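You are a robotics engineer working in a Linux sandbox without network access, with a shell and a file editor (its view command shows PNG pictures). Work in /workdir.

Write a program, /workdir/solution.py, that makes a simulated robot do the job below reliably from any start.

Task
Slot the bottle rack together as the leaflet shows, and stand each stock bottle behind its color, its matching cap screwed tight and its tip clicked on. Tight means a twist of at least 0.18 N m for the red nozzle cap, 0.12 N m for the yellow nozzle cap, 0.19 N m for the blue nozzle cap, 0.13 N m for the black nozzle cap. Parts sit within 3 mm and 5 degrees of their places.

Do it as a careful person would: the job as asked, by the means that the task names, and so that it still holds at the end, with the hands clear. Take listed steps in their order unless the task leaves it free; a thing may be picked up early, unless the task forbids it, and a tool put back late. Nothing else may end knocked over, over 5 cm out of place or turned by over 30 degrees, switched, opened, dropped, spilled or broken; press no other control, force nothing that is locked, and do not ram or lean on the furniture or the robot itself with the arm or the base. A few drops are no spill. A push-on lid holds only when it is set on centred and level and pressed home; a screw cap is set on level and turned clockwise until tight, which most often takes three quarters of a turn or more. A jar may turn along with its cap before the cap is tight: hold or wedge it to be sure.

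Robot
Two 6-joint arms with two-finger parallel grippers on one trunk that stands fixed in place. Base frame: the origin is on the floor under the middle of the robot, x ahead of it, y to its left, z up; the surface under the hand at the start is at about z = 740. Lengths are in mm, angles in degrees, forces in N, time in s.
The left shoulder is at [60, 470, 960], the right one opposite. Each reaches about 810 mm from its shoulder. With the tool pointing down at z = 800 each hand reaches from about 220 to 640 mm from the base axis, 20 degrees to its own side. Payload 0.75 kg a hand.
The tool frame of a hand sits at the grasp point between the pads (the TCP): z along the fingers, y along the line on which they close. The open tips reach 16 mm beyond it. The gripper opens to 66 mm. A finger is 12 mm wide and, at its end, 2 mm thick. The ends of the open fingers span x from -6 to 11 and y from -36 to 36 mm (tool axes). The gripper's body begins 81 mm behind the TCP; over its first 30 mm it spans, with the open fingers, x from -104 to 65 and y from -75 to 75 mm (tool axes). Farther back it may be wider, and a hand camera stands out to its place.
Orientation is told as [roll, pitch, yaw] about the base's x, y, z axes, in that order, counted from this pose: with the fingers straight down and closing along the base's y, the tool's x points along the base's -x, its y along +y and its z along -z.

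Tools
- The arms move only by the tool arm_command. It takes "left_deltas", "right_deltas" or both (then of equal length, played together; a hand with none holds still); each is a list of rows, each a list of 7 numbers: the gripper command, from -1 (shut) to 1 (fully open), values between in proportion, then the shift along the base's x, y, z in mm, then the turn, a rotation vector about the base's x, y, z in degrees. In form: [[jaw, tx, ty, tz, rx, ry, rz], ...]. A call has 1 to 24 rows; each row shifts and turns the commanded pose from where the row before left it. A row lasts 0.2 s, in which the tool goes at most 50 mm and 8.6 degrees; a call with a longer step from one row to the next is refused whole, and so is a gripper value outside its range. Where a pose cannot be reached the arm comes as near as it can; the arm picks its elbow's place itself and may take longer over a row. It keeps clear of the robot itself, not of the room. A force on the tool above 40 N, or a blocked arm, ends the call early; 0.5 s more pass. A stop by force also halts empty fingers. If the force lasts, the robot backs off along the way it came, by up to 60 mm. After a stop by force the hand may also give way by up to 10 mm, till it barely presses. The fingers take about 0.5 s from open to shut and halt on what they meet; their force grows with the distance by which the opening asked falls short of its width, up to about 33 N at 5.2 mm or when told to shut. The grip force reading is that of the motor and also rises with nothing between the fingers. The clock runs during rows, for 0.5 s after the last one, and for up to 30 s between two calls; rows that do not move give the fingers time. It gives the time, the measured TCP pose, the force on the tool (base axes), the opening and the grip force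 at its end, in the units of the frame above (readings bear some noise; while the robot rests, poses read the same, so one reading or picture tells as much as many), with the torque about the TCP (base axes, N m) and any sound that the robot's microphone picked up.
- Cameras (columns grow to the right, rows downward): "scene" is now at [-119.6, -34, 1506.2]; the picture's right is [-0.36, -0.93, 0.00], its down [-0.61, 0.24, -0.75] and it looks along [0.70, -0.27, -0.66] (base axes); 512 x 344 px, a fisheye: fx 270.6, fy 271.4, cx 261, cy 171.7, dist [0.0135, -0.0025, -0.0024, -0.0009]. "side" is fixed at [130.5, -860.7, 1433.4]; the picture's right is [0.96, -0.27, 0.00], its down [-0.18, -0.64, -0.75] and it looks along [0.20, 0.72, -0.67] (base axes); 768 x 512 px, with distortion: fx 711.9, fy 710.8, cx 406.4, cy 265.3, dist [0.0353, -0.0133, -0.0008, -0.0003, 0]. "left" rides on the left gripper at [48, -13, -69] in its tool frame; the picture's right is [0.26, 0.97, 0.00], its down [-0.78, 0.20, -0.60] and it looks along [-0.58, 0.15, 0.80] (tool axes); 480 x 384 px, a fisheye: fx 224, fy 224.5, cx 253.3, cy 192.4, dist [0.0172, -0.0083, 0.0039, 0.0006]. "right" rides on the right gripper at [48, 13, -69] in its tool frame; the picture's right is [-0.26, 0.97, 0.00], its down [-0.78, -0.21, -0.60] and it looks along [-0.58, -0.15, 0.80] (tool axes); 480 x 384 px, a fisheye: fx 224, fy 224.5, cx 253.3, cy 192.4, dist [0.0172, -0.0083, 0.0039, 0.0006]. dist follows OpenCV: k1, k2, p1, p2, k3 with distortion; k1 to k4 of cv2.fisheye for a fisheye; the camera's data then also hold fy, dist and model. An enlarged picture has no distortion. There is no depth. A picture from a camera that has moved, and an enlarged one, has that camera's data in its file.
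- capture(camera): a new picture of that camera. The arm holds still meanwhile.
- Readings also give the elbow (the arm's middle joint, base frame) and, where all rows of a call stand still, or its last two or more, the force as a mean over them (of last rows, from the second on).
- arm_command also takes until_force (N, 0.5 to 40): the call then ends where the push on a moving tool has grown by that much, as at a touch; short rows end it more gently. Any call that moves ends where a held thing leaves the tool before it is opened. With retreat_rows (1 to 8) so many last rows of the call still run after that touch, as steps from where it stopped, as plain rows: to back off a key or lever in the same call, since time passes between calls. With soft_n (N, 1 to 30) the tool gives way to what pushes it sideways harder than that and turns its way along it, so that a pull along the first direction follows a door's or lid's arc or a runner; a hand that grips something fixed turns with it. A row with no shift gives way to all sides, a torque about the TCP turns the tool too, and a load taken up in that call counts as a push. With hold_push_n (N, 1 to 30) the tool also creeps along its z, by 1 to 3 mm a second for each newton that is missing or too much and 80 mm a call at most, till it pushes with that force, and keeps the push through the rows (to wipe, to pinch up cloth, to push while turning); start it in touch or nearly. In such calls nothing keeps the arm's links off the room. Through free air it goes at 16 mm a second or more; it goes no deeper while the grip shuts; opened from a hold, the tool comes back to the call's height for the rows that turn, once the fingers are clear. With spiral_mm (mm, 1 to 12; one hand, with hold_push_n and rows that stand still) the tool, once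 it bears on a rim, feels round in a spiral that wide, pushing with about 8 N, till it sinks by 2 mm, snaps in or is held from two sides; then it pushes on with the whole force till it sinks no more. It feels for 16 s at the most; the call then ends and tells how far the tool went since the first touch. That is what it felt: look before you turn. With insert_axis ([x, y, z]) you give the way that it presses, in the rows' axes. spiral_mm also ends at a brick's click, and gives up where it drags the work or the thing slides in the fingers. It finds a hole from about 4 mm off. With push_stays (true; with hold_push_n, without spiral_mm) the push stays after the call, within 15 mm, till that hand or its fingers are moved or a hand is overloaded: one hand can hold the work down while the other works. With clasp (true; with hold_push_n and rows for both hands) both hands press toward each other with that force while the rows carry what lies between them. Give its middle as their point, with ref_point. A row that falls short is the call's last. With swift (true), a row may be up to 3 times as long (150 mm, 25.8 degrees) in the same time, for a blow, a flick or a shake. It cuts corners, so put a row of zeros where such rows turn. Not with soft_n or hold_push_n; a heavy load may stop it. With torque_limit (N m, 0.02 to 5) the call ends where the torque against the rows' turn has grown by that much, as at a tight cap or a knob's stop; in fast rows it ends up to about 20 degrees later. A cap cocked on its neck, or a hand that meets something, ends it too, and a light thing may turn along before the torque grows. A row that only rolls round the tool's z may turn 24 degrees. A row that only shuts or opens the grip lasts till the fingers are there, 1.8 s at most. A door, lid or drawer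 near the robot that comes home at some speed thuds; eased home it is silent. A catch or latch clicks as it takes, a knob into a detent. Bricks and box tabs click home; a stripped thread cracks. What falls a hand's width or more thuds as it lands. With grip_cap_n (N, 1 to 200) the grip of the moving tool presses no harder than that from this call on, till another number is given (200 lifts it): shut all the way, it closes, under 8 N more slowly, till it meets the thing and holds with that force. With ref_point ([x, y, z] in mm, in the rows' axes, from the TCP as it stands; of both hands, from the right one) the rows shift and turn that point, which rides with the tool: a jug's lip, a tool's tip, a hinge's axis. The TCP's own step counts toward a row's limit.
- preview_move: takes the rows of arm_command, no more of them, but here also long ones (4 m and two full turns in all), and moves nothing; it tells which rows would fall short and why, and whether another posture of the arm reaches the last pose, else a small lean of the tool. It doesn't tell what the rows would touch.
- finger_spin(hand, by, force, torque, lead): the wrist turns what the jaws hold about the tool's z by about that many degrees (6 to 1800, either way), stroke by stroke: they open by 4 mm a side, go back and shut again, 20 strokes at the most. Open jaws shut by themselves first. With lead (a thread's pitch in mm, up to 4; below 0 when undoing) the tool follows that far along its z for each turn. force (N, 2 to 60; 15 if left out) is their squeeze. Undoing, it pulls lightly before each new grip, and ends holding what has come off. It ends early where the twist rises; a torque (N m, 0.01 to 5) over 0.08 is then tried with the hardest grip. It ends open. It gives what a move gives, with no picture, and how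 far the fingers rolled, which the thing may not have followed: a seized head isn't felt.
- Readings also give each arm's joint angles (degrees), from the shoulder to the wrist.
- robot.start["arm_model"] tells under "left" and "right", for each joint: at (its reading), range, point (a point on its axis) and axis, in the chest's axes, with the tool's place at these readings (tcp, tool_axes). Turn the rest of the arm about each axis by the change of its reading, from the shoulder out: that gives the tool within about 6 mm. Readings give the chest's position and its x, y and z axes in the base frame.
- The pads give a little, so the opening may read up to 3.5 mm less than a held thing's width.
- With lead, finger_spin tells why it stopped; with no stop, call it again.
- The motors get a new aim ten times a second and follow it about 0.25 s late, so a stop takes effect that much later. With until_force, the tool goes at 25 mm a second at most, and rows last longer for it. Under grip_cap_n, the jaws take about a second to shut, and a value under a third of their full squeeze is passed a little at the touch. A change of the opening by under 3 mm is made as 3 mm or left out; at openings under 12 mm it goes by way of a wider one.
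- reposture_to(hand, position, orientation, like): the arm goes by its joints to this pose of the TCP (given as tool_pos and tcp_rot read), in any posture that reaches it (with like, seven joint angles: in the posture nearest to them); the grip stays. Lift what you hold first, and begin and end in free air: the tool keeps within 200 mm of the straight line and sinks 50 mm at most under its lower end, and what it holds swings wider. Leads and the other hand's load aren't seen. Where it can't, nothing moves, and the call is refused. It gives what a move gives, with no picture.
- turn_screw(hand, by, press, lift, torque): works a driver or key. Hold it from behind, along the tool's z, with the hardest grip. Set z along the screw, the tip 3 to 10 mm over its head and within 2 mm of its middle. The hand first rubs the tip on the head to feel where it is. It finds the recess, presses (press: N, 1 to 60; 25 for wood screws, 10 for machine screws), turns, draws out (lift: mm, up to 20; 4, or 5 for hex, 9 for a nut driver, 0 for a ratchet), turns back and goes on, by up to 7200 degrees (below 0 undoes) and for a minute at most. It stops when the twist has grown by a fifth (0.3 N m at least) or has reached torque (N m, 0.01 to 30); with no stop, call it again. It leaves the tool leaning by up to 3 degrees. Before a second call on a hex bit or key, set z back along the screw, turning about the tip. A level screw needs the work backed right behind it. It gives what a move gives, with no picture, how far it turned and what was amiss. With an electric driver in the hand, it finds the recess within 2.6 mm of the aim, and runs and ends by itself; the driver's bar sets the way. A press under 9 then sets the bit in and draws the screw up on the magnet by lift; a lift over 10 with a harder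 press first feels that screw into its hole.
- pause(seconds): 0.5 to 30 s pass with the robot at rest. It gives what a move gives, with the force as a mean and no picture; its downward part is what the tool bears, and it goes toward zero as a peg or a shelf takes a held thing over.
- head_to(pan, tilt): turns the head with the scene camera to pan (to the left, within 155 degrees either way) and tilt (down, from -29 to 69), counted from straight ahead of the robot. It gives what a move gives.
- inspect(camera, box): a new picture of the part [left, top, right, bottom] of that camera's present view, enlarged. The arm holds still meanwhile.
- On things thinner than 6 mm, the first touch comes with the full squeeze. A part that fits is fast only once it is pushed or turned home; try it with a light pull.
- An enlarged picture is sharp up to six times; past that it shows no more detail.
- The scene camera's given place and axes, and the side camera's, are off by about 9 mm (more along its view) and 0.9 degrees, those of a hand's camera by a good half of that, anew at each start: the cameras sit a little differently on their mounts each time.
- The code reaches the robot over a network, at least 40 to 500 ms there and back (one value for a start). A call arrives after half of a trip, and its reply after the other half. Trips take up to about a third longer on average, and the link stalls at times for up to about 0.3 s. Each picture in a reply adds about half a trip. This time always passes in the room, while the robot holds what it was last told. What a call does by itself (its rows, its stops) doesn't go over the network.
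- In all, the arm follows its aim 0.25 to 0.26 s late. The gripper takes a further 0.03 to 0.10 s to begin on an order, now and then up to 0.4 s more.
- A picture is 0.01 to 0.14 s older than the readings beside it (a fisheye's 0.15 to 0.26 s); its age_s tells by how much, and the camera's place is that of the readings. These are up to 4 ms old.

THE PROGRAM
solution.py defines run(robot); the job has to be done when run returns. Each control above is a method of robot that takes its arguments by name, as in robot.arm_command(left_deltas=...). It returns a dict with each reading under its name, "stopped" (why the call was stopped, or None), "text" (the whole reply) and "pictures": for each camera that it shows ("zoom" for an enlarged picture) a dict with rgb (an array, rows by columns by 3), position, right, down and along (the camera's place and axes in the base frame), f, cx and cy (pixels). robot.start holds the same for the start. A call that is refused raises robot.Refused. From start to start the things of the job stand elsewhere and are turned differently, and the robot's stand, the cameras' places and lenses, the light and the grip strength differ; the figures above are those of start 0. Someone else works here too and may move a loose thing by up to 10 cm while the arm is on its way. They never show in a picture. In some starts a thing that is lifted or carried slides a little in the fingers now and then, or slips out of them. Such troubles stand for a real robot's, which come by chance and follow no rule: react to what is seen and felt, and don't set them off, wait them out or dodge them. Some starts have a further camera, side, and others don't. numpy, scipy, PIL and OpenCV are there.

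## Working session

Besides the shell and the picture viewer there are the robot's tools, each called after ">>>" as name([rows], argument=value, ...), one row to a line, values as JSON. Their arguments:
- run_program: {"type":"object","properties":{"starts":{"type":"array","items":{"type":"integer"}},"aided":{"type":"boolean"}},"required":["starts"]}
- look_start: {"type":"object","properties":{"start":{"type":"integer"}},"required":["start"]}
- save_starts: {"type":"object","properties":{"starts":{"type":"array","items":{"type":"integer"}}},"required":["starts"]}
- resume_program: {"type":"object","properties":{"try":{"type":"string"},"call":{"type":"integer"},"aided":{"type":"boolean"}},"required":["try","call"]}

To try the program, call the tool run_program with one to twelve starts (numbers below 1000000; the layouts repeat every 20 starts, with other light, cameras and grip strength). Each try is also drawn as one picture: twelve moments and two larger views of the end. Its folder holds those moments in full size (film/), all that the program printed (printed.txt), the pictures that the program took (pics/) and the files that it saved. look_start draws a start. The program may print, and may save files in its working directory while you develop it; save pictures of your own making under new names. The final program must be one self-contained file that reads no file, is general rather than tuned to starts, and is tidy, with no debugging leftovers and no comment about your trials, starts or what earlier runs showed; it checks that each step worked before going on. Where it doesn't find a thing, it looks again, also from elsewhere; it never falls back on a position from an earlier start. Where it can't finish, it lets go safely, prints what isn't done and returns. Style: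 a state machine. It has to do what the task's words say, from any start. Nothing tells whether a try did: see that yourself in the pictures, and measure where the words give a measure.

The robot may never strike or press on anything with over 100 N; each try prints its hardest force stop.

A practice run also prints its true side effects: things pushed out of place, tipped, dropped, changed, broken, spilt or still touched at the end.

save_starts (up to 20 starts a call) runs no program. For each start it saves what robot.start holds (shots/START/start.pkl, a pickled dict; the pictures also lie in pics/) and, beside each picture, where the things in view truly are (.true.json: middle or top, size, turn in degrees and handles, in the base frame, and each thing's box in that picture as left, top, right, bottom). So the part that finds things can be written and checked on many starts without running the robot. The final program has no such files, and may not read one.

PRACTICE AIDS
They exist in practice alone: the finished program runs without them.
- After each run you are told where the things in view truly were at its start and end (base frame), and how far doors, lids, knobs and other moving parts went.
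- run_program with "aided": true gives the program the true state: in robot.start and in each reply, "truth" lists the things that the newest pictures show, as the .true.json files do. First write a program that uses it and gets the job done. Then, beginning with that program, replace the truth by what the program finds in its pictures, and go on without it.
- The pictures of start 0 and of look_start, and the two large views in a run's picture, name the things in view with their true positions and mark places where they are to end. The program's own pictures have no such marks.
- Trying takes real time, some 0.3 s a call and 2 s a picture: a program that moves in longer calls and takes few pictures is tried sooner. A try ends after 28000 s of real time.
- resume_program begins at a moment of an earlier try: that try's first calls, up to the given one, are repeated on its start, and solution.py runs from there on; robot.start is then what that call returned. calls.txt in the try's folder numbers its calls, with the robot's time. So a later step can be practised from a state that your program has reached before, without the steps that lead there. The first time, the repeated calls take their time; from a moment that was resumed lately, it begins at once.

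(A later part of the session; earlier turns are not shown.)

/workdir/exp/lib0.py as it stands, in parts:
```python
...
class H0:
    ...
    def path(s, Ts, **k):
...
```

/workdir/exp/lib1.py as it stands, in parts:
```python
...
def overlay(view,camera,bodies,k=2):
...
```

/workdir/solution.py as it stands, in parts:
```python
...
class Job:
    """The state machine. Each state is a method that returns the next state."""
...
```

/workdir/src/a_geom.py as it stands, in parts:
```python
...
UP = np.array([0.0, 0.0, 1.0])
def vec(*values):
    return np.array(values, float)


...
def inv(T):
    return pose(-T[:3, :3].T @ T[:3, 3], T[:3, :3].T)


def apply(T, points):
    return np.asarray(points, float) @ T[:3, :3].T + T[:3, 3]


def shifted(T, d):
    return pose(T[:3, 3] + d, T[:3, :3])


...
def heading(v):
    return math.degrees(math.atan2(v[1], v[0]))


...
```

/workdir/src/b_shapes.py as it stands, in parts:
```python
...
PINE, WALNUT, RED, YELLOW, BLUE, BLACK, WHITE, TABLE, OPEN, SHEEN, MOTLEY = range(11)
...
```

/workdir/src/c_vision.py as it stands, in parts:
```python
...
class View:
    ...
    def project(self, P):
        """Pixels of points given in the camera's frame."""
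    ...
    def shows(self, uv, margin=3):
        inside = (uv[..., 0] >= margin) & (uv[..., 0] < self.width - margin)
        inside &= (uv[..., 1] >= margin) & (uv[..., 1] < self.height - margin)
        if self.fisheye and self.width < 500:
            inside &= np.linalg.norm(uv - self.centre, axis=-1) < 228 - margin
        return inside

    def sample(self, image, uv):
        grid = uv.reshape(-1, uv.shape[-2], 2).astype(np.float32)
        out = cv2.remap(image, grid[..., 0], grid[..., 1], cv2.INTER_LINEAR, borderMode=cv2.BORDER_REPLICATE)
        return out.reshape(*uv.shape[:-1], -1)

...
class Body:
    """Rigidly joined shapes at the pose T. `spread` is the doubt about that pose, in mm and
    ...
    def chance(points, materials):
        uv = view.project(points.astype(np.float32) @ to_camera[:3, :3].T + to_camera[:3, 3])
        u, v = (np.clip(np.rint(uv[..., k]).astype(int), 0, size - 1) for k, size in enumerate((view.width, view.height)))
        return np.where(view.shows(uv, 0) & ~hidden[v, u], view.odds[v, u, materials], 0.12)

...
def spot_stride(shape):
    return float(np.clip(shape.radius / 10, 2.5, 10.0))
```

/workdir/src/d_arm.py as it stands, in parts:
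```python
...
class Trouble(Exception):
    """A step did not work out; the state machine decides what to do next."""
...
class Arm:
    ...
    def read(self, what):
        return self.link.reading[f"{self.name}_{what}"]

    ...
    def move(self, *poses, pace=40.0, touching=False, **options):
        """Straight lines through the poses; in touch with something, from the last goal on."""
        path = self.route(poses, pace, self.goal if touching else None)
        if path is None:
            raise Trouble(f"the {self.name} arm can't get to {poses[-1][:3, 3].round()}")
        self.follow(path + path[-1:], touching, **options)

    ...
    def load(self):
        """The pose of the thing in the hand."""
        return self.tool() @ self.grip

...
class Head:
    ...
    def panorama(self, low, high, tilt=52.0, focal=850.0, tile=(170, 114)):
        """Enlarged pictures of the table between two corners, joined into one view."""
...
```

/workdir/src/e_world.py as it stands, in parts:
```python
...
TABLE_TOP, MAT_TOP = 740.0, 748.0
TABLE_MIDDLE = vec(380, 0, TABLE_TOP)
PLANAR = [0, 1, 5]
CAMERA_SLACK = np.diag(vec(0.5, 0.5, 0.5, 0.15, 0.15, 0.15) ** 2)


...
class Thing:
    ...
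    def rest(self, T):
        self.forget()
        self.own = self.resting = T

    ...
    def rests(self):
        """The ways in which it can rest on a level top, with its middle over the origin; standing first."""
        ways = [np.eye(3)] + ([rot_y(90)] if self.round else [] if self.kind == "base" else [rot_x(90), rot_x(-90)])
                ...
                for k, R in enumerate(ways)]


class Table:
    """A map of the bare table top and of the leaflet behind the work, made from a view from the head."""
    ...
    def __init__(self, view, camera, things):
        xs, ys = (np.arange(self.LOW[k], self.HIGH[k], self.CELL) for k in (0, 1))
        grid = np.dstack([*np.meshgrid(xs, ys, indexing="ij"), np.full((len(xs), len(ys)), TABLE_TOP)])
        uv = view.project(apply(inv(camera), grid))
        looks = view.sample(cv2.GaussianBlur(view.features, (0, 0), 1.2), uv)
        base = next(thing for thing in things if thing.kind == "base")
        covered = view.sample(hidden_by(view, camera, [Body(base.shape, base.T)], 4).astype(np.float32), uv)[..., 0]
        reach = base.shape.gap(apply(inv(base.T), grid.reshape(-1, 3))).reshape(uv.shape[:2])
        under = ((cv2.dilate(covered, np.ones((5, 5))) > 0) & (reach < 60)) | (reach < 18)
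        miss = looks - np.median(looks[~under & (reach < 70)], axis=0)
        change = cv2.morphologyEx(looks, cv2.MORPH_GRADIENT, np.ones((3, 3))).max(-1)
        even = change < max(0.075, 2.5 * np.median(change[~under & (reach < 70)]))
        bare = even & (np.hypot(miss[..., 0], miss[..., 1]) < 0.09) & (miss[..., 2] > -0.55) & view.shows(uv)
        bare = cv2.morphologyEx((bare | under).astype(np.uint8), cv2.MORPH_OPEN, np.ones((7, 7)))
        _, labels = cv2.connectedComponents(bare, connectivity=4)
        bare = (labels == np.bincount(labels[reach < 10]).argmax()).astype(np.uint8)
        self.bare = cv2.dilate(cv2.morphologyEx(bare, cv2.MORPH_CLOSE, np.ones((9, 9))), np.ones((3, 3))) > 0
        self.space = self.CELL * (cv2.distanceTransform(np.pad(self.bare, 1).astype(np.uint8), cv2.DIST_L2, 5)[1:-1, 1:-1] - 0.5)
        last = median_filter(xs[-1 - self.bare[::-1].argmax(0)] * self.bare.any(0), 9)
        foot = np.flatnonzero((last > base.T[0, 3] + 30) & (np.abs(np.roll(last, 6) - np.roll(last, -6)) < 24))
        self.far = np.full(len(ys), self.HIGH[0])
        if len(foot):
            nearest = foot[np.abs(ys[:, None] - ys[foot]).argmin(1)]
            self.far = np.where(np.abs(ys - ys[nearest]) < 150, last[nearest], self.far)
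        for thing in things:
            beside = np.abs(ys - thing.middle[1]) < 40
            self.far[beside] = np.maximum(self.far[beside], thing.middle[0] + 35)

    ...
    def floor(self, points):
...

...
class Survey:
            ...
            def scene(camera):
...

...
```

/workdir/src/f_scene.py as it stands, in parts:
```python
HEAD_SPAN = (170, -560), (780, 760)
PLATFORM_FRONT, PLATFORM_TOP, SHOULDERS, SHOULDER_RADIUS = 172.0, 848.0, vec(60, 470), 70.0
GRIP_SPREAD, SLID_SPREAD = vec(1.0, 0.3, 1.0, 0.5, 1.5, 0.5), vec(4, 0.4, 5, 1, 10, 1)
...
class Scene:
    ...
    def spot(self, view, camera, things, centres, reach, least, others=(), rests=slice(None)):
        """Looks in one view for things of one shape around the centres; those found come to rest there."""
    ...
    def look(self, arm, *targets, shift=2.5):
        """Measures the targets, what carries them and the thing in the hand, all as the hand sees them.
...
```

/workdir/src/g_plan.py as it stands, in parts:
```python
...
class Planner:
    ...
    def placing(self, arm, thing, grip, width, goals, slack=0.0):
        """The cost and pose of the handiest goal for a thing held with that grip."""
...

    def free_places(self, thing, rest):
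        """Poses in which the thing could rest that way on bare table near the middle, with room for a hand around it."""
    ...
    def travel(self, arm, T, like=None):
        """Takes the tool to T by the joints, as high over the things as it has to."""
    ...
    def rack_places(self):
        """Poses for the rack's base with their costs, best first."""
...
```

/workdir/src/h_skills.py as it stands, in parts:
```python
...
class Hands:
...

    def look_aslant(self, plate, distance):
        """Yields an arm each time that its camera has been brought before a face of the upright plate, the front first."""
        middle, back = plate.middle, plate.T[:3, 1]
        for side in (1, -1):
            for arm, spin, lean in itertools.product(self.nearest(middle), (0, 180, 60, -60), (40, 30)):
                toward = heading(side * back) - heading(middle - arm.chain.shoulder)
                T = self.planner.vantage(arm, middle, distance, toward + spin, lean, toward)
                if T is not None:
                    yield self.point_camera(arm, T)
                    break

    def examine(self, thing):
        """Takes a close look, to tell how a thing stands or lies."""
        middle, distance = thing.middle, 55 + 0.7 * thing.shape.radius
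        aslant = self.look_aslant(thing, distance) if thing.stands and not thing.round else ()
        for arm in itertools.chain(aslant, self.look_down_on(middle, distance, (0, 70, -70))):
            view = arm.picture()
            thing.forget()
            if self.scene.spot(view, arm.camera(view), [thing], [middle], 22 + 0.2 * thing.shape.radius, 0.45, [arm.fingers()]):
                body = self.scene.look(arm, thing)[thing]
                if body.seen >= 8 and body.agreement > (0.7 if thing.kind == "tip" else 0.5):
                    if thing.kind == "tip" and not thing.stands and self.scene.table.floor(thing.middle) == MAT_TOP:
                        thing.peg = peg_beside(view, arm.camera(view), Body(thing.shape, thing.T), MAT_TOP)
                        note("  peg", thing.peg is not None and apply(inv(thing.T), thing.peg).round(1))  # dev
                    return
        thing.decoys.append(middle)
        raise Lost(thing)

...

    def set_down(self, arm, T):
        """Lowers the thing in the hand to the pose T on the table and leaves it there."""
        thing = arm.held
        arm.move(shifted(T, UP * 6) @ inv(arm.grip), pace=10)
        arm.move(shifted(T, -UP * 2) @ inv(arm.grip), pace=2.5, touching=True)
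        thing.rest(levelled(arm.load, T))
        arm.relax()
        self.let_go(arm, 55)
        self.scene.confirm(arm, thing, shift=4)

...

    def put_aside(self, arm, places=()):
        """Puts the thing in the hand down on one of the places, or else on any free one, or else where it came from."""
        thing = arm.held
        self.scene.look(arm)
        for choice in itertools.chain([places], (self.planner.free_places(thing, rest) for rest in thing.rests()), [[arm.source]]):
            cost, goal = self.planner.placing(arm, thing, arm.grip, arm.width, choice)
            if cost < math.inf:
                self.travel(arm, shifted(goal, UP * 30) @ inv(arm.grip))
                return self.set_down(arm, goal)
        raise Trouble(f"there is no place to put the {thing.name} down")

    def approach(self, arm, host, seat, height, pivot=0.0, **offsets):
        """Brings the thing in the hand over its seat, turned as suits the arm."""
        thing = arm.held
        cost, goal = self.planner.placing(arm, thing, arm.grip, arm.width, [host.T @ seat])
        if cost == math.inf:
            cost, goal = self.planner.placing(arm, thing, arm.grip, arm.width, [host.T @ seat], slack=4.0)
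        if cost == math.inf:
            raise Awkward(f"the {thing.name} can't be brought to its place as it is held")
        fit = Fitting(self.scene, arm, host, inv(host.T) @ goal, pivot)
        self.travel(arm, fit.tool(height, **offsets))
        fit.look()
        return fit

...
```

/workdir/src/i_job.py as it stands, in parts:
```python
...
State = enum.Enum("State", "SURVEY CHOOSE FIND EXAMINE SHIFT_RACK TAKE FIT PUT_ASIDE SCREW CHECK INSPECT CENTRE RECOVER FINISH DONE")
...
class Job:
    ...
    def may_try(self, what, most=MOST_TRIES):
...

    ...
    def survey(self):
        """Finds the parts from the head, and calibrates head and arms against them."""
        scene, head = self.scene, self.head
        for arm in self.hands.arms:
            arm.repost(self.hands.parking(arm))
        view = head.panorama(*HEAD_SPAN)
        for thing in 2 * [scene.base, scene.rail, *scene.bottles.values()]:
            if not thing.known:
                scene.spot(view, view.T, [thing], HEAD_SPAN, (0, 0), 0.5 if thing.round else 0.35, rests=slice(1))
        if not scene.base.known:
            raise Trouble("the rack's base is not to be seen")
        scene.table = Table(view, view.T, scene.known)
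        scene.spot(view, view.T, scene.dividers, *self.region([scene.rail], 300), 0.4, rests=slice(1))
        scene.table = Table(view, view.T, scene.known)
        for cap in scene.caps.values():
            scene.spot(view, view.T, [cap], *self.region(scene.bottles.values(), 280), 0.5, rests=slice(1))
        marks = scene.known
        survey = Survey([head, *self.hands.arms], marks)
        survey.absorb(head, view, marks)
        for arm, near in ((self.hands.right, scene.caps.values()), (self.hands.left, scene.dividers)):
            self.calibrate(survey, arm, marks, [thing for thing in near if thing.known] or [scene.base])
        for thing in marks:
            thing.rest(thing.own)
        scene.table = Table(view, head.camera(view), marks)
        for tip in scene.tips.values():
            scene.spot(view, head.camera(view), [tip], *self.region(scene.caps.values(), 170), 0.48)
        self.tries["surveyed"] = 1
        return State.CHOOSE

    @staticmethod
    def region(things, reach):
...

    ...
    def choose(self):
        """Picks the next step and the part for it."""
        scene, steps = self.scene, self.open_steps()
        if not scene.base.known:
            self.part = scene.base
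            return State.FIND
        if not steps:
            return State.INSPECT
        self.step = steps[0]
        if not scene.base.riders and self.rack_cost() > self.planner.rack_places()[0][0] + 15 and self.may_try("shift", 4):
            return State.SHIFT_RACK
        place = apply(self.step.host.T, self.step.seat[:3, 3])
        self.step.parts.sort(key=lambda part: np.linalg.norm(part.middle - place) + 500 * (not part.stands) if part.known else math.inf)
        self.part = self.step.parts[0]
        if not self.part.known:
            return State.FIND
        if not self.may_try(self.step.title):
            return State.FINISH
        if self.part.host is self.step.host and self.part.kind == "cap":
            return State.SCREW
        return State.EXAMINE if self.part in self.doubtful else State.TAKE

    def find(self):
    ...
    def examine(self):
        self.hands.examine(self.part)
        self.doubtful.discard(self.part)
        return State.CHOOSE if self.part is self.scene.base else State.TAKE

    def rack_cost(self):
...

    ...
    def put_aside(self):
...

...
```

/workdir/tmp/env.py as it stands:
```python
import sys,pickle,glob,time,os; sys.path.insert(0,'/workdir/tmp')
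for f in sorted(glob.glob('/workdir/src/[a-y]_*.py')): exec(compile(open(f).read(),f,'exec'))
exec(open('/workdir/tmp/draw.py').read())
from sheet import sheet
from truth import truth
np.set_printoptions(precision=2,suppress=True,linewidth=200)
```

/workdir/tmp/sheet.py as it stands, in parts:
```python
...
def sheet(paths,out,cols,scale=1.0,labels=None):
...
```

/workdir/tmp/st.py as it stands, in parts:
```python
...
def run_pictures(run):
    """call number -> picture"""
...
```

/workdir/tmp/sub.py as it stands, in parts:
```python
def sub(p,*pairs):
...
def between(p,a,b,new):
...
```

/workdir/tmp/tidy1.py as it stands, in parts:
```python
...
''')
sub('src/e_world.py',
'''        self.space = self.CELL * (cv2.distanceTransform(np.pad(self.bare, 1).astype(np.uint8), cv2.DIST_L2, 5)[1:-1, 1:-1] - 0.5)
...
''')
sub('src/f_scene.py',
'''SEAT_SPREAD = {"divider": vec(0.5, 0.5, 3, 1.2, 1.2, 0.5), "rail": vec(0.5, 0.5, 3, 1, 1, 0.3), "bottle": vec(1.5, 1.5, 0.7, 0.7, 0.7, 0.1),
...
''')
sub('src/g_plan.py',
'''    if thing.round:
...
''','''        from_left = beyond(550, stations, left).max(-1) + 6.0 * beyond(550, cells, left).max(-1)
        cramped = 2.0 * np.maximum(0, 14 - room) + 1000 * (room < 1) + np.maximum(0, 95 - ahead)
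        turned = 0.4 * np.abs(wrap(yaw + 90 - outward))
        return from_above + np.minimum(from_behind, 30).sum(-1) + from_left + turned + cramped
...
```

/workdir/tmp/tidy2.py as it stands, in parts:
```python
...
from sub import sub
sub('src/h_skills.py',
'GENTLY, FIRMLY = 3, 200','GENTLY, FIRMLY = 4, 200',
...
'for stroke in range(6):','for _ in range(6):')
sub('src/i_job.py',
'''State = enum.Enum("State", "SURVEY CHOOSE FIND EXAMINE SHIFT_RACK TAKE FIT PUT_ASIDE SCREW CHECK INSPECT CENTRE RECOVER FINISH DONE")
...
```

```bash
cd /workdir && export OMP_NUM_THREADS=1 OPENBLAS_NUM_THREADS=1 && cat > tmp/surv.py <<'E'
"""offline head survey of a run: pano(run) -> job, view"""
exec(open('/workdir/tmp/st.py').read())
def note(*a): pass
class Replay:
    class Refused(Exception): pass
    def __init__(s,run):
        s.run='/workdir/runs/'+run; n=int(run.split('start')[1])
        s.start=pickle.load(open(f'/workdir/shots/{n%20}/start.pkl','rb'))
        s.start['pictures']['scene']=load(s.run+'/pics/000_scene.png')
        key=lambda g:int(os.path.basename(g).split('_')[0])
        s.zs=sorted(glob.glob(s.run+'/pics/*zoom.png'),key=key); s.sc=sorted(glob.glob(s.run+'/pics/*scene.png'),key=key)[1]
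    def head_to(s,**k): return {}
    def capture(s,camera): return dict(pictures={camera:load(s.sc)})
    def inspect(s,**k): return dict(pictures=dict(zoom=load(s.zs.pop(0))))
def pano(run):
    job=Job(Replay(run)); scene=job.scene
    view=job.head.panorama(*HEAD_SPAN)
    for thing in 2*[scene.base,scene.rail,*scene.bottles.values()]:
        if not thing.known: scene.spot(view,view.T,[thing],HEAD_SPAN,(0,0),0.5 if thing.round else 0.35,rests=slice(1))
    scene.table=Table(view,view.T,scene.known)
    scene.spot(view,view.T,scene.dividers,*job.region([scene.rail],300),0.4,rests=slice(1))
    scene.table=Table(view,view.T,scene.known)
    for cap in scene.caps.values(): scene.spot(view,view.T,[cap],*job.region(scene.bottles.values(),280),0.5,rests=slice(1))
    scene.table=Table(view,view.T,scene.known)
    return job,view
def tablemap(job,view,places=(),k=2):
    tb=job.scene.table
    xs,ys=(np.arange(tb.LOW[j],tb.HIGH[j],tb.CELL) for j in (0,1))
    grid=np.dstack([*np.meshgrid(xs,ys,indexing='ij'),np.full((len(xs),len(ys)),TABLE_TOP)])
    im=view.sample(view.rgb,view.project(apply(inv(view.T),grid)))[:,:,::-1].copy()
    im=cv2.resize(im,None,fx=k,fy=k); m=cv2.resize(tb.bare.astype(np.uint8),None,fx=k,fy=k,interpolation=0)
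    cv2.drawContours(im,cv2.findContours(m,cv2.RETR_LIST,cv2.CHAIN_APPROX_NONE)[0],-1,(0,255,0),1)
    px=lambda p:(int((p[1]-tb.LOW[1])/tb.CELL*k),int((p[0]-tb.LOW[0])/tb.CELL*k))
    for y,f in zip(ys,tb.far): cv2.circle(im,px((f,y)),1,(0,0,255),-1)
    for T in places: cv2.polylines(im,[np.array([px(p) for p in apply(T,[(-132,-48,0),(132,-48,0),(132,48,0),(-132,48,0)])])],True,(255,0,255),1)
    return im[::-1,::-1].copy()
if __name__=='__main__':
    ims=[]
    for run in sys.argv[1:]:
        job,view=pano(run); pl=job.planner.rack_places()
        print(run,round(job.rack_cost()),[(round(c),*T[:2,3].round().tolist(),round(heading(T[:3,0]))) for c,T in pl[:5]])
        ims.append(tablemap(job,view,[T for _,T in pl[:1]]))
    sheet(ims,'/workdir/tmp/o.png',1 if len(ims)<3 else 2,1.0,sys.argv[1:])
E
time python tmp/surv.py 049_start283 047_start263
```

```text
049_start283 135 [(50, 310.0, -10.0, -150), (68, 340.0, 10.0, -150), (73, 380.0, 110.0, 172), (85, 370.0, 40.0, -143), (88, 300.0, 10.0, -135)]
047_start263 194 [(79, 330.0, 10.0, -143), (91, 380.0, 110.0, 172), (96, 370.0, 30.0, -143), (101, 380.0, 140.0, 158), (101, 390.0, 60.0, -150)]
real	0m26.233s
user	0m23.774s
sys	0m2.532s
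```

View /workdir/tmp/o.png

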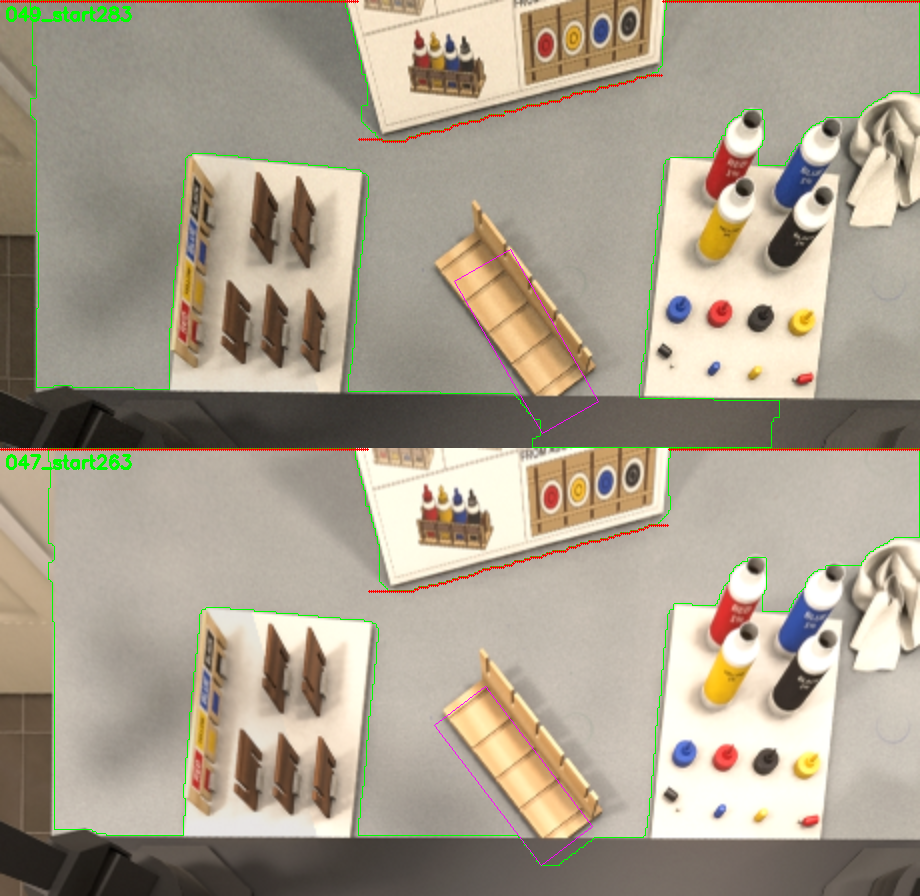

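```bash
cd /workdir && sed -n '265,300p' runs/049_start269/calls.txt | tr '\n' ';' | cut -c1-900; cd runs/049_start269/pics && python /workdir/tmp/sheet.py /workdir/tmp/o.png 3 0.9 379_right.png 381_right.png 383_right.png 386_right.png 391_right.png 393_right.png 406_right.png 408_right.png 410_right.png
```

```text
265 411.5 s capture;266 413.5 s arm_command;267 414.9 s arm_command;268 415.9 s arm_command;269 416.9 s arm_command;270 418.3 s arm_command;271 419.4 s arm_command;272 419.5 s capture;273 424.1 s arm_command;274 427.8 s arm_command;275 430.9 s arm_command;276 434.1 s arm_command;277 434.1 s capture;278 436.1 s arm_command;279 436.2 s capture;280 437.9 s arm_command;281 438.6 s arm_command;282 439.4 s arm_command;283 440.2 s arm_command;284 441.0 s arm_command;285 441.8 s arm_command;286 442.6 s arm_command;287 444.2 s arm_command;288 446.0 s arm_command;289 447.4 s arm_command;290 451.6 s arm_command;291 451.7 s capture;292 454.2 s arm_command;293 454.3 s capture;294 456.3 s arm_command;295 457.0 s arm_command;296 457.8 s arm_command;297 458.6 s arm_command;298 459.4 s arm_command;299 460.2 s arm_command;300 462.1 s arm_command;
```

View /workdir/tmp/o.png

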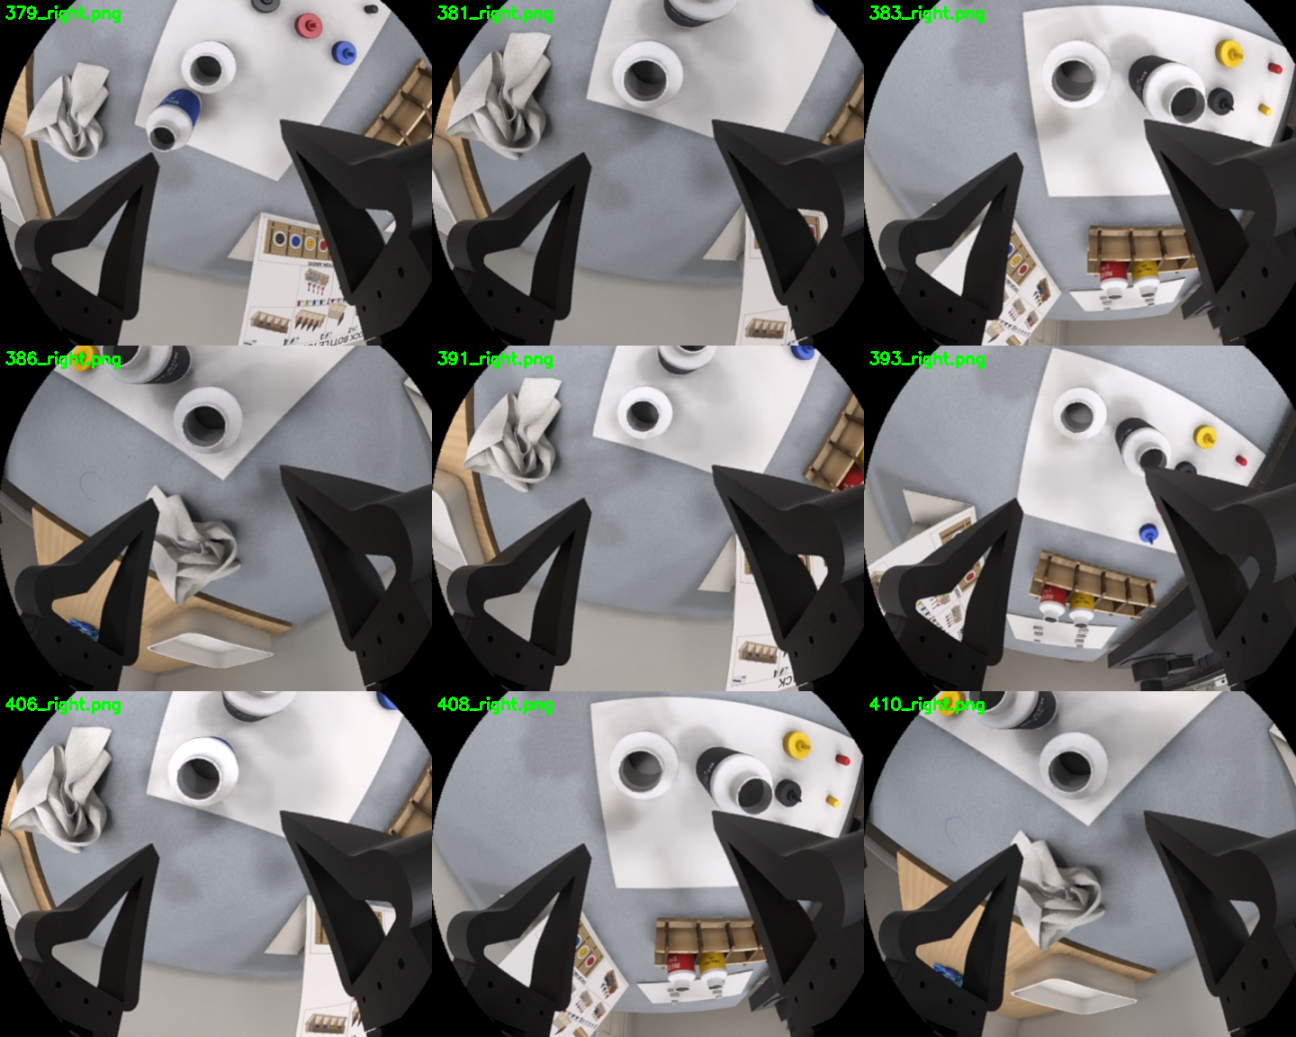

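```bash
cd /workdir && export OMP_NUM_THREADS=1 OPENBLAS_NUM_THREADS=1 && sed -n '1000,1083p' runs/049_start279/calls.txt | awk '{printf "%s %s %s;", $1,$2,substr($4,1,5)}' | cut -c1-1600; echo; ls runs/049_start279/pics/*.png | sed 's/.*\///' | sort -n | tail -22 | tr '\n' ' '; cd runs/049_start279/pics && python /workdir/tmp/sheet.py /workdir/tmp/o.png 4 0.7 $(ls *.png | sort -n | tail -19 | head -12)
```

```text
1000 1961.9 arm_c;1001 1962.5 captu;1002 1965.9 arm_c;1003 1966.5 captu;1004 1972.6 arm_c;1005 1976.2 arm_c;1006 1981.8 arm_c;1007 1982.3 captu;1008 1983.5 captu;1009 1989.9 arm_c;1010 1990.4 captu;1011 1992.6 arm_c;1012 1993.2 captu;1013 1995.4 arm_c;1014 1996.6 arm_c;1015 1997.9 arm_c;1016 1999.1 arm_c;1017 2000.4 arm_c;1018 2001.6 arm_c;1019 2002.8 arm_c;1020 2004.3 arm_c;1021 2006.5 arm_c;1022 2008.4 arm_c;1023 2012.5 arm_c;1024 2016.1 arm_c;1025 2016.8 captu;1026 2021.1 arm_c;1027 2021.6 captu;1028 2025.6 arm_c;1029 2026.8 arm_c;1030 2028.0 arm_c;1031 2029.3 arm_c;1032 2030.5 arm_c;1033 2031.9 arm_c;1034 2034.2 arm_c;1035 2036.2 arm_c;1036 2037.8 arm_c;1037 2039.5 arm_c;1038 2041.1 arm_c;1039 2042.5 arm_c;1040 2043.9 arm_c;1041 2045.8 arm_c;1042 2046.2 captu;1043 2050.0 arm_c;1044 2050.6 captu;1045 2055.2 arm_c;1046 2055.7 captu;1047 2057.0 captu;1048 2068.8 arm_c;1049 2069.3 captu;1050 2071.6 arm_c;1051 2072.2 captu;1052 2074.5 arm_c;1053 2075.7 arm_c;1054 2078.1 arm_c;1055 2081.1 pause;1056 2082.9 arm_c;1057 2085.1 arm_c;1058 2086.9 arm_c;1059 2087.4 captu;1060 2091.2 arm_c;1061 2092.6 repos;1062 2093.1 captu;1063 2097.0 arm_c;1064 2098.2 repos;1065 2098.7 captu;1066 2101.3 arm_c;1067 2102.6 repos;1068 2103.1 captu;1069 2105.7 arm_c;1070 2107.0 repos;1071 2107.6 captu;1072 2110.7 arm_c;1073 2111.9 repos;1074 2112.4 captu;1075 2115.3 arm_c;1076 2116.6 repos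;1077 2117.1 captu;1078 2119.8 arm_c;1079 2121.1 repos;1080 2121.6 captu;1081 2124.3 arm_c;1082 2125.6 repos;1083 2126.1 captu;

1069_left.png 1073_right.png 1074_right.png 1076_right.png 1078_right.png 1091_right.png 1093_right.png 1109_right.png 1111_right.png 1113_right.png 1114_right.png 1116_right.png 1118_right.png 1126_right.png 1129_right.png 1132_right.png 1135_right.png 1138_right.png 1141_right.png 1144_right.png 1147_right.png 1150_right.png 
```

View /workdir/tmp/o.png

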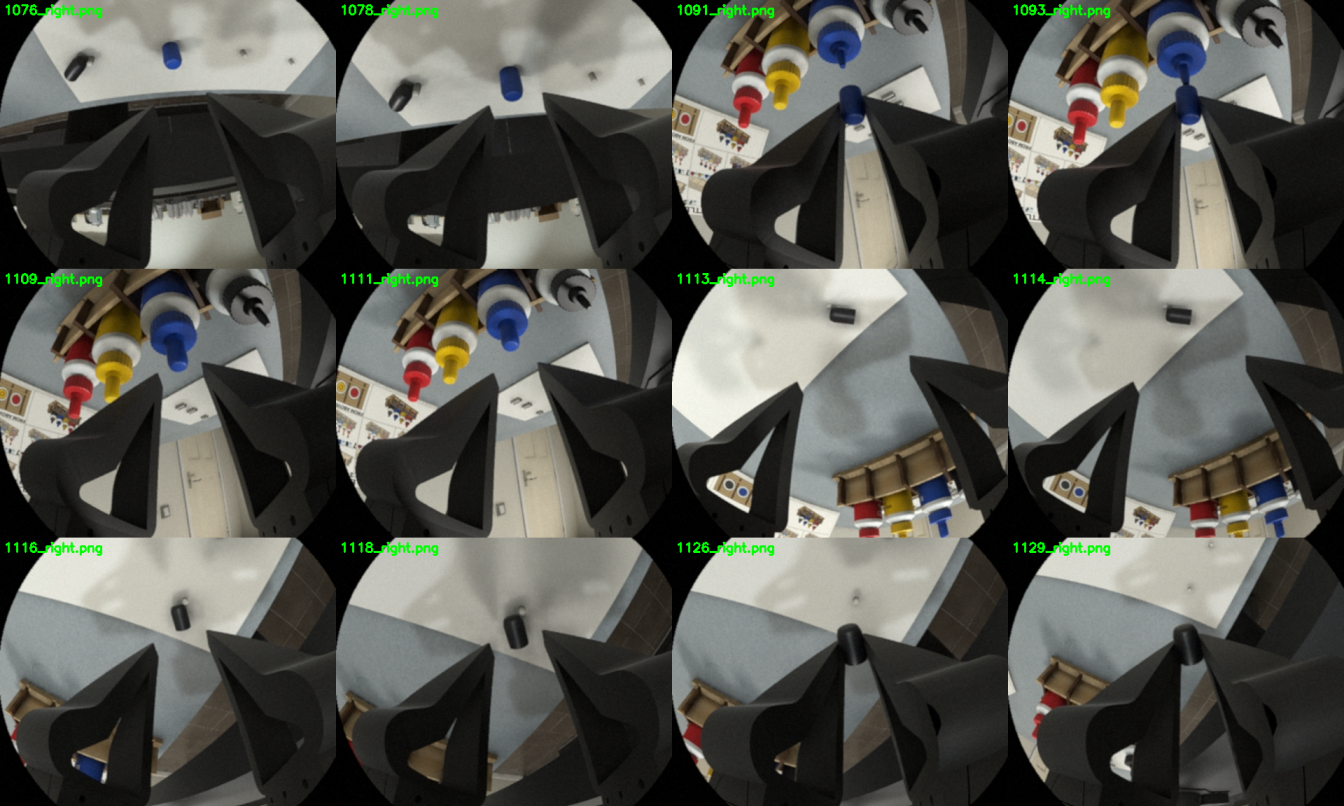

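```bash
cd /workdir && export OMP_NUM_THREADS=1 OPENBLAS_NUM_THREADS=1 && for r in 265 268 271 275 277 279 280 282 286 294; do echo $r $(grep repos runs/049_start$r/calls.txt | awk '{print $1}' | tr '\n' ' '); done; cat > tmp/around.py <<'E'
exec(open('/workdir/tmp/st.py').read())
run,lo,hi=sys.argv[1],int(sys.argv[2]),int(sys.argv[3])
P=run_pictures(run); ks=[k for k in P if lo<=k<=hi and 'zoom' not in P[k]]
sheet([P[k][:-4]+'png' for k in ks],'/workdir/tmp/o.png',4,float(sys.argv[4]) if len(sys.argv)>4 else 0.7,ks); print(ks)
E
```

```text
265 1 2
268 1 2 506
271 1 2
275 1 2 421
277 1 2 41
279 1 2 318 1061 1064 1067 1070 1073 1076 1079 1082
280 1 2 420
282 1 2 474
286 1 2
294 1 2 602
```

```bash
cd /workdir && export OMP_NUM_THREADS=1 OPENBLAS_NUM_THREADS=1 && python tmp/around.py 049_start277 36 56 0.6 && cp tmp/o.png tmp/o1.png && python tmp/around.py 049_start279 312 332 0.6 && python - <<'E'
import cv2,numpy as np
a,b=cv2.imread('/workdir/tmp/o1.png'),cv2.imread('/workdir/tmp/o.png')
w=max(a.shape[1],b.shape[1]); cv2.imwrite('/workdir/tmp/o.png',np.vstack([np.pad(x,((0,0),(0,w-x.shape[1]),(0,0))) for x in (a,b)]))
E
sed -n '596,606p' runs/049_start294/calls.txt | tr '\n' ';'
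```

```text
[36, 38, 43, 45, 46, 48, 50]
[313, 315, 320, 322, 324, 327]
596 941.4 s capture;597 943.3 s arm_command;598 943.4 s capture;599 949.5 s arm_command;600 953.6 s arm_command;601 954.4 s arm_command;602 957.1 s reposture_to;603 962.1 s arm_command;604 962.2 s capture;605 965.1 s arm_command;606 965.2 s capture;
```

View /workdir/tmp/o.png

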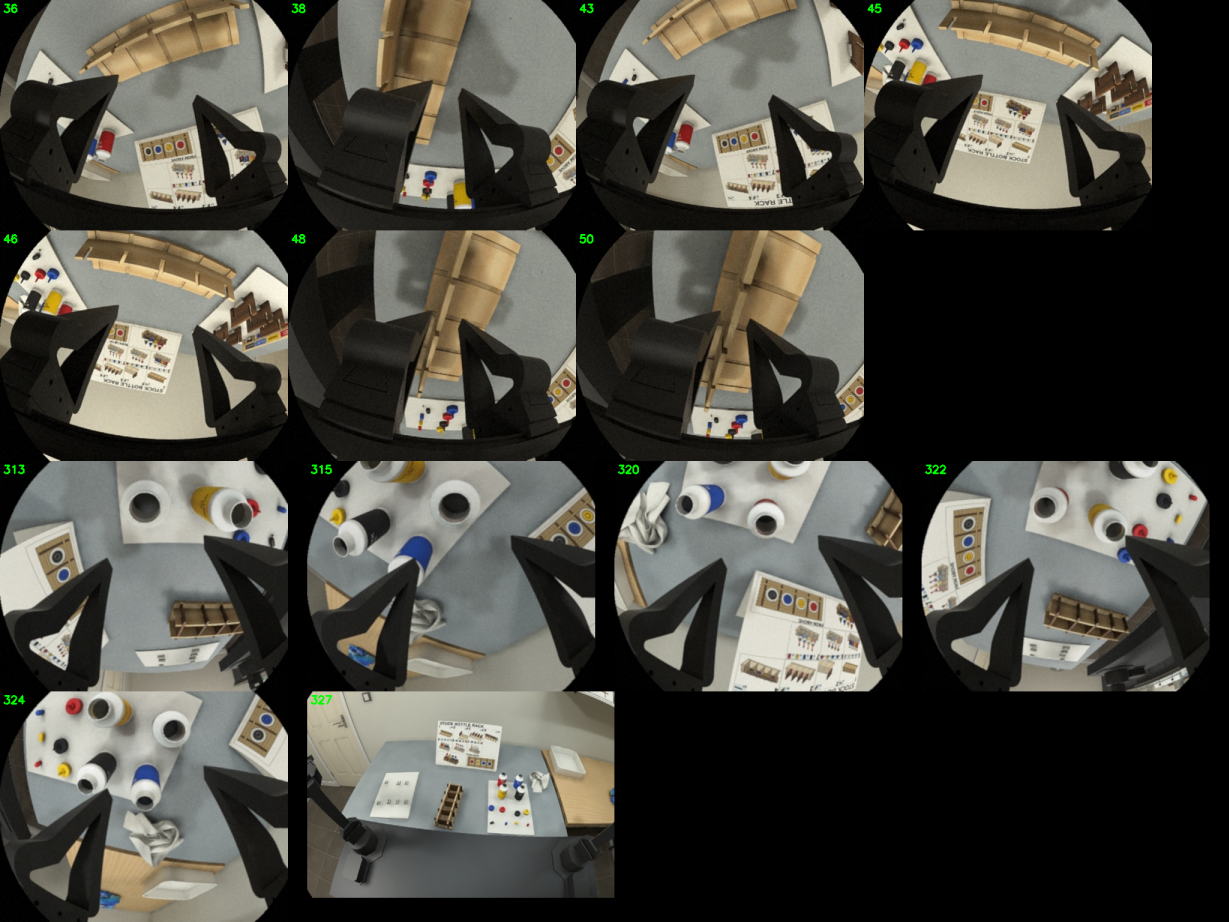

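```bash
cd /workdir && export OMP_NUM_THREADS=1 OPENBLAS_NUM_THREADS=1 && cat > tmp/s2.py <<'E'
__name__='x'
exec(open('/workdir/tmp/surv.py').read())
def note(*a):
    if 'bottle' in a[1]: print(*a)
ims=[]
for run in sys.argv[1:]:
    print(run); job,view=pano(run)
    bs=[Body(b.shape,b.T,np.ones(6)) for b in job.scene.bottles.values() if b.known]
    im=overlay(view,view.T,bs,k=2); uv=view.project(apply(inv(view.T),np.mean([b.T[:3,3] for b in bs],0)+UP*50))*2
    u,v=uv.astype(int); ims.append(im[max(v-200,0):v+200,max(u-250,0):u+250])
sheet(ims,'/workdir/tmp/o.png',2,1.2,sys.argv[1:])
E
python tmp/s2.py 049_start269 049_start279; grep -h "spot .* bottle" runs/04[17]_*/log.txt | awk '$1=="[10" || $1=="[11" || $1=="[12" {print $4,$6}' | tr -d '[(,' | sort -k2 -n | head -12 | tr '\n' ';'
```

```text
049_start269
spot red bottle [(0.64, [520.0, -115.0, 748.0], 1)]
spot yellow bottle [(0.87, [432.0, -111.0, 748.0], 1)]
spot blue bottle [(0.39, [330.0, -72.0, 748.0], 1)]
spot black bottle [(0.85, [428.0, -213.0, 748.0], 1)]
spot blue bottle [(0.39, [330.0, -72.0, 748.0], 1)]
049_start279
spot red bottle [(0.43, [353.0, -167.0, 748.0], 1)]
spot yellow bottle [(0.88, [452.0, -161.0, 748.0], 1)]
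spot blue bottle [(0.76, [534.0, -262.0, 748.0], 1)]
spot black bottle [(0.86, [449.0, -261.0, 748.0], 1)]
spot red bottle [(0.4, [352.0, -167.0, 748.0], 1)]
blue 0.33;blue 0.33;blue 0.54;red 0.65;red 0.66;red 0.67;red 0.67;red 0.69;red 0.69;red 0.69;red 0.69;red 0.69;
```

View /workdir/tmp/o.png

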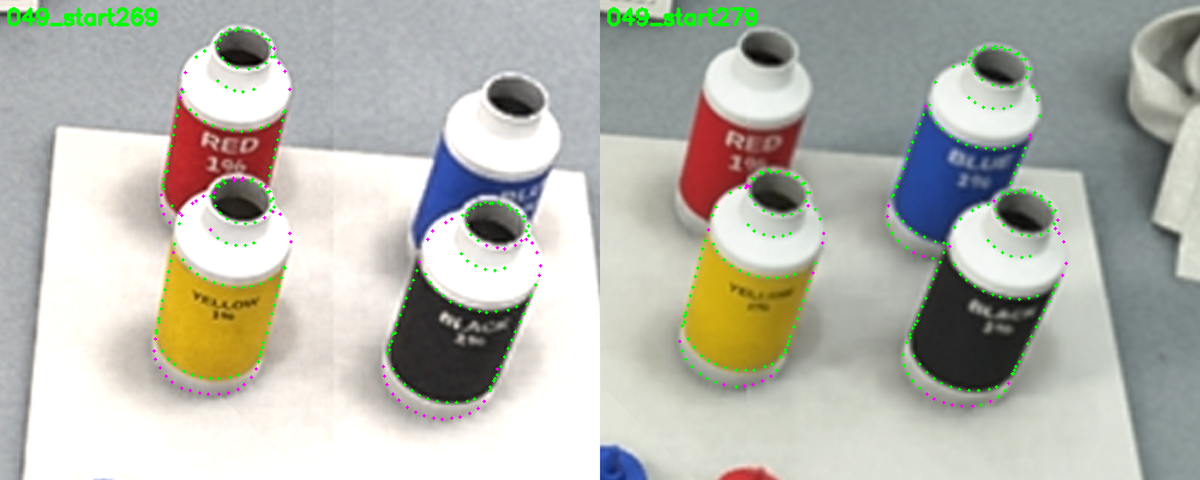

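```bash
cd /workdir && export OMP_NUM_THREADS=1 OPENBLAS_NUM_THREADS=1 && sed -n '/^def candidates/,/^def peg_beside/p' src/c_vision.py | tail -32
```

```text
    def distinct(found, count):
        best = []
        for score, spot, yaw in sorted(found, key=lambda item: -item[0]):
            apart = (np.linalg.norm(spot - s) > 0.3 * shape.radius + 4 or abs(wrap(yaw - y)) > 100 for _, s, y in best)
            if len(best) < count and all(apart):
                best.append((score, spot, yaw))
        return best

    stride = spot_stride(shape)
    inner = shape.middle + 0.7 * (shape.points[::len(shape.points) // 16] - shape.middle)
    probes = apply(rest, inner) * (0.15, 0.15, 1)
    paints = {shape.material} | {label[4] for label in getattr(shape, "labels", ())[1:]}
    promise = sum(chance(spots[:, None] + probes, paint) - 0.12 * (paint != shape.material) for paint in paints).mean(1)
    spots = spots[promise > min(0.3, 0.6 * promise.max(initial=0) + 0.05) - 0.12 * (len(paints) - 1)]
    if not len(spots):
        return []
    spots = spots[rng.permutation(len(spots))[:1500]]
    cells = np.floor(spots[:, :2] / (0.35 * np.linalg.norm(spots.mean(0) - eye)))
    turns = 1 if isinstance(shape, Turned) and rest[2, 2] > 0.99 else int(np.clip(shape.radius / 2, 16, 40))
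    found = []
    for cell in np.unique(cells, axis=0):
        here = spots[(cells == cell).all(1)]
        for yaw in np.arange(turns) * 360 / turns:
            points, materials, weights = stencil(shape, pose(here.mean(0), rot_z(yaw)) @ rest, eye)
            scores = chance(here[:, None] + (points - here.mean(0)), materials) @ weights
            found += [(scores[k], here[k], yaw) for k in np.argsort(-scores)[:most] if scores[k] > 0.1]
    found = [polished(spot, yaw) for _, spot, yaw in distinct(found, 2 * most + 10)]
    return [pose(spot, rot_z(yaw)) @ rest for _, spot, yaw in distinct(found, most)]


def peg_beside(view, camera, body, floor, reach=24.0, cell=0.4):
```

```bash
cd /workdir && export OMP_NUM_THREADS=1 OPENBLAS_NUM_THREADS=1 && cat > tmp/fix1.py <<'E'
import sys; sys.path.insert(0,'/workdir/tmp')
from sub import sub, between
between('src/c_vision.py','    stride = spot_stride(shape)\n    inner','    found = []\n    for cell in','''    def promising():
        """The spots at which the shape's middle would show in its colour."""
        inner = shape.middle + 0.7 * (shape.points[::len(shape.points) // 16] - shape.middle)
        probes = spots[:, None] + apply(rest, inner) * (0.15, 0.15, 1)
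        paints = {shape.material} | {label[4] for label in getattr(shape, "labels", ())[1:]}
        promise = sum(chance(probes, paint) - 0.12 * (paint != shape.material) for paint in paints).mean(1)
        good = spots[promise > min(0.3, 0.6 * promise.max(initial=0) + 0.05) - 0.12 * (len(paints) - 1)]
        return good[rng.permutation(len(good))[:1500]]

    stride, upright = spot_stride(shape), isinstance(shape, Turned) and rest[2, 2] > 0.99
    turns = 1 if upright else int(np.clip(shape.radius / 2, 16, 40))
    spots = spots if upright and WHITE in shape.materials else promising()
    if not len(spots):
        return []
    cells = np.floor(spots[:, :2] / (0.35 * np.linalg.norm(spots.mean(0) - eye)))
''')
sub('src/e_world.py',
'''TABLE_MIDDLE = vec(380, 0, TABLE_TOP)
''','''TABLE_MIDDLE = vec(380, 0, TABLE_TOP)
# The robot's own platform stands higher than the table and hides a strip of it from the head.
PLATFORM_FRONT, PLATFORM_TOP, HIDDEN_UP_TO = 172.0, 848.0, 220.0
''',
'''(miss[..., 2] > -0.55) & view.shows(uv)
''','''(miss[..., 2] > -0.55) & view.shows(uv)
        bare &= grid[..., 0] > HIDDEN_UP_TO
''')
sub('src/f_scene.py','PLATFORM_FRONT, PLATFORM_TOP, SHOULDERS, SHOULDER_RADIUS = 172.0, 848.0, vec(60, 470), 70.0','SHOULDERS, SHOULDER_RADIUS = vec(60, 470), 70.0')
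sub('src/g_plan.py',
'''        cramped = 2.0 * np.maximum(0, 14 - room) + 1000 * (room < 1) + np.maximum(0, 95 - ahead)
''','''        before_platform = stations[..., 0].min(-1) - PLATFORM_FRONT
        cramped = (2.0 * np.maximum(0, 14 - room) + np.maximum(0, 95 - ahead) + 2.0 * np.maximum(0, 72 - before_platform)
                   + 1000 * ((room < 1) | (before_platform < 55)))
''')
sub('src/h_skills.py',
'''    def look_aslant(self, plate, distance):
        """Yields an arm each time that its camera has been brought before a face of the plate, the front first."""
        middle, back = plate.middle, plate.T[:3, 1]
''','''    def look_aslant(self, thing, distance):
        """Yields an arm each time that its camera has been brought before a face of the thing, the front first."""
        middle, back = thing.middle, thing.T[:3, 1]
''',
'''        aslant = self.look_aslant(thing, distance) if thing.stands and not thing.round else ()
''','''        aslant = self.look_aslant(thing, distance) if thing.stands and thing.kind not in ("cap", "tip") else ()
''',
'''    def set_down(self, arm, T):
        """Lowers the thing in the hand to the pose T on the table and leaves it there."""
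        thing = arm.held
        arm.move(shifted(T, UP * 6) @ inv(arm.grip), pace=10)
        arm.move(shifted(T, -UP * 2) @ inv(arm.grip), pace=2.5, touching=True)
''','''    def set_down(self, arm, T, short=0.0):
        """Lowers the thing in the hand to the pose T on the table, or that far short of it, and leaves it there."""
        thing = arm.held
        arm.move(shifted(T, UP * (short + 6)) @ inv(arm.grip), pace=10)
        arm.move(shifted(T, UP * (short - 2)) @ inv(arm.grip), pace=2.5, touching=True)
''')
between('src/h_skills.py','    def put_aside(self, arm, places=()):','    def approach(','''    def put_aside(self, arm, places=()):
        """Puts the thing in the hand down on one of the places, or else on any free one, or else where it came from.
        Where the fingers' ends would meet the table first, it is let go a little short of it."""
        thing = arm.held
        self.scene.look(arm)
        free = (self.planner.free_places(thing, rest) for rest in thing.rests())
        for choice in itertools.chain([places], free, [[arm.source]]):
            for short in (0, 2, 4, 7) if choice != [arm.source] else (0, 2, 4, 7, 12, 20):
                goals = [shifted(T, UP * short) for T in choice]
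                cost, goal = self.planner.placing(arm, thing, arm.grip, arm.width, goals)
                if cost < math.inf:
                    self.travel(arm, shifted(goal, UP * 30) @ inv(arm.grip))
                    return self.set_down(arm, shifted(goal, -UP * short), short)
        raise Trouble(f"there is no place to put the {thing.name} down")

'''.replace("for short in (0, 2, 4, 7) if choice != [arm.source] else (0, 2, 4, 7, 12, 20):","for short in (0, 2, 4, 7):"))
sub('src/i_job.py',
'''        if not scene.base.known:
            self.part = scene.base
            return State.FIND
''','''        for self.part in (scene.base, *scene.bottles.values()):
            if not self.part.known:
                return State.FIND
''',
'''        """Picks the next step and the part for it."""
''','''        """Picks the next step and the part for it. No hand works while a tall thing's place is unknown."""
''',
'''        if not self.may_try(self.step.title):
            return State.FINISH
        if self.part.host is self.step.host and self.part.kind == "cap":
            return State.SCREW
        return State.EXAMINE if self.part in self.doubtful else State.TAKE
''','''        if self.part in self.doubtful:
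            return State.EXAMINE
        if not self.may_try(self.step.title):
            return State.FINISH
        return State.SCREW if self.part.host is self.step.host and self.part.kind == "cap" else State.TAKE
''',
'''        return State.CHOOSE if self.part is self.scene.base else State.TAKE
''','''        return State.CHOOSE
''')
E
python tmp/fix1.py && python tmp/s2.py 049_start269 049_start279 && sed -n '/def choose/,/def find/p' src/i_job.py
```

```text
049_start269
spot red bottle [(0.64, [520.0, -115.0, 748.0], 1)]
spot yellow bottle [(0.86, [431.0, -111.0, 748.0], 1)]
spot blue bottle [(0.58, [501.0, -230.0, 748.0], 1)]
spot black bottle [(0.47, [429.0, -213.0, 748.0], 1)]
spot black bottle [(0.47, [429.0, -213.0, 748.0], 1)]
049_start279
spot red bottle [(0.69, [536.0, -162.0, 748.0], 1)]
spot yellow bottle [(0.88, [452.0, -161.0, 748.0], 1)]
spot blue bottle [(0.77, [534.0, -262.0, 748.0], 1)]
spot black bottle [(0.86, [449.0, -261.0, 748.0], 1)]
    def choose(self):
        """Picks the next step and the part for it. No hand works while a tall thing's place is unknown."""
        scene, steps = self.scene, self.open_steps()
        for self.part in (scene.base, *scene.bottles.values()):
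            if not self.part.known:
                return State.FIND
        if not steps:
            return State.INSPECT
        self.step = steps[0]
        misplaced = not scene.base.riders and self.rack_cost() > self.planner.rack_places()[0][0] + 15
        if misplaced and self.may_try("shift", 4):
            return State.SHIFT_RACK
        place = apply(self.step.host.T, self.step.seat[:3, 3])
        self.step.parts.sort(key=lambda part: math.dist(part.middle, place) + 500 * (not part.stands)
                             if part.known else math.inf)
        self.part = self.step.parts[0]
        if not self.part.known:
            return State.FIND
        if self.part in self.doubtful:
            return State.EXAMINE
        if not self.may_try(self.step.title):
            return State.FINISH
        return State.SCREW if self.part.host is self.step.host and self.part.kind == "cap" else State.TAKE

    def find(self):
```

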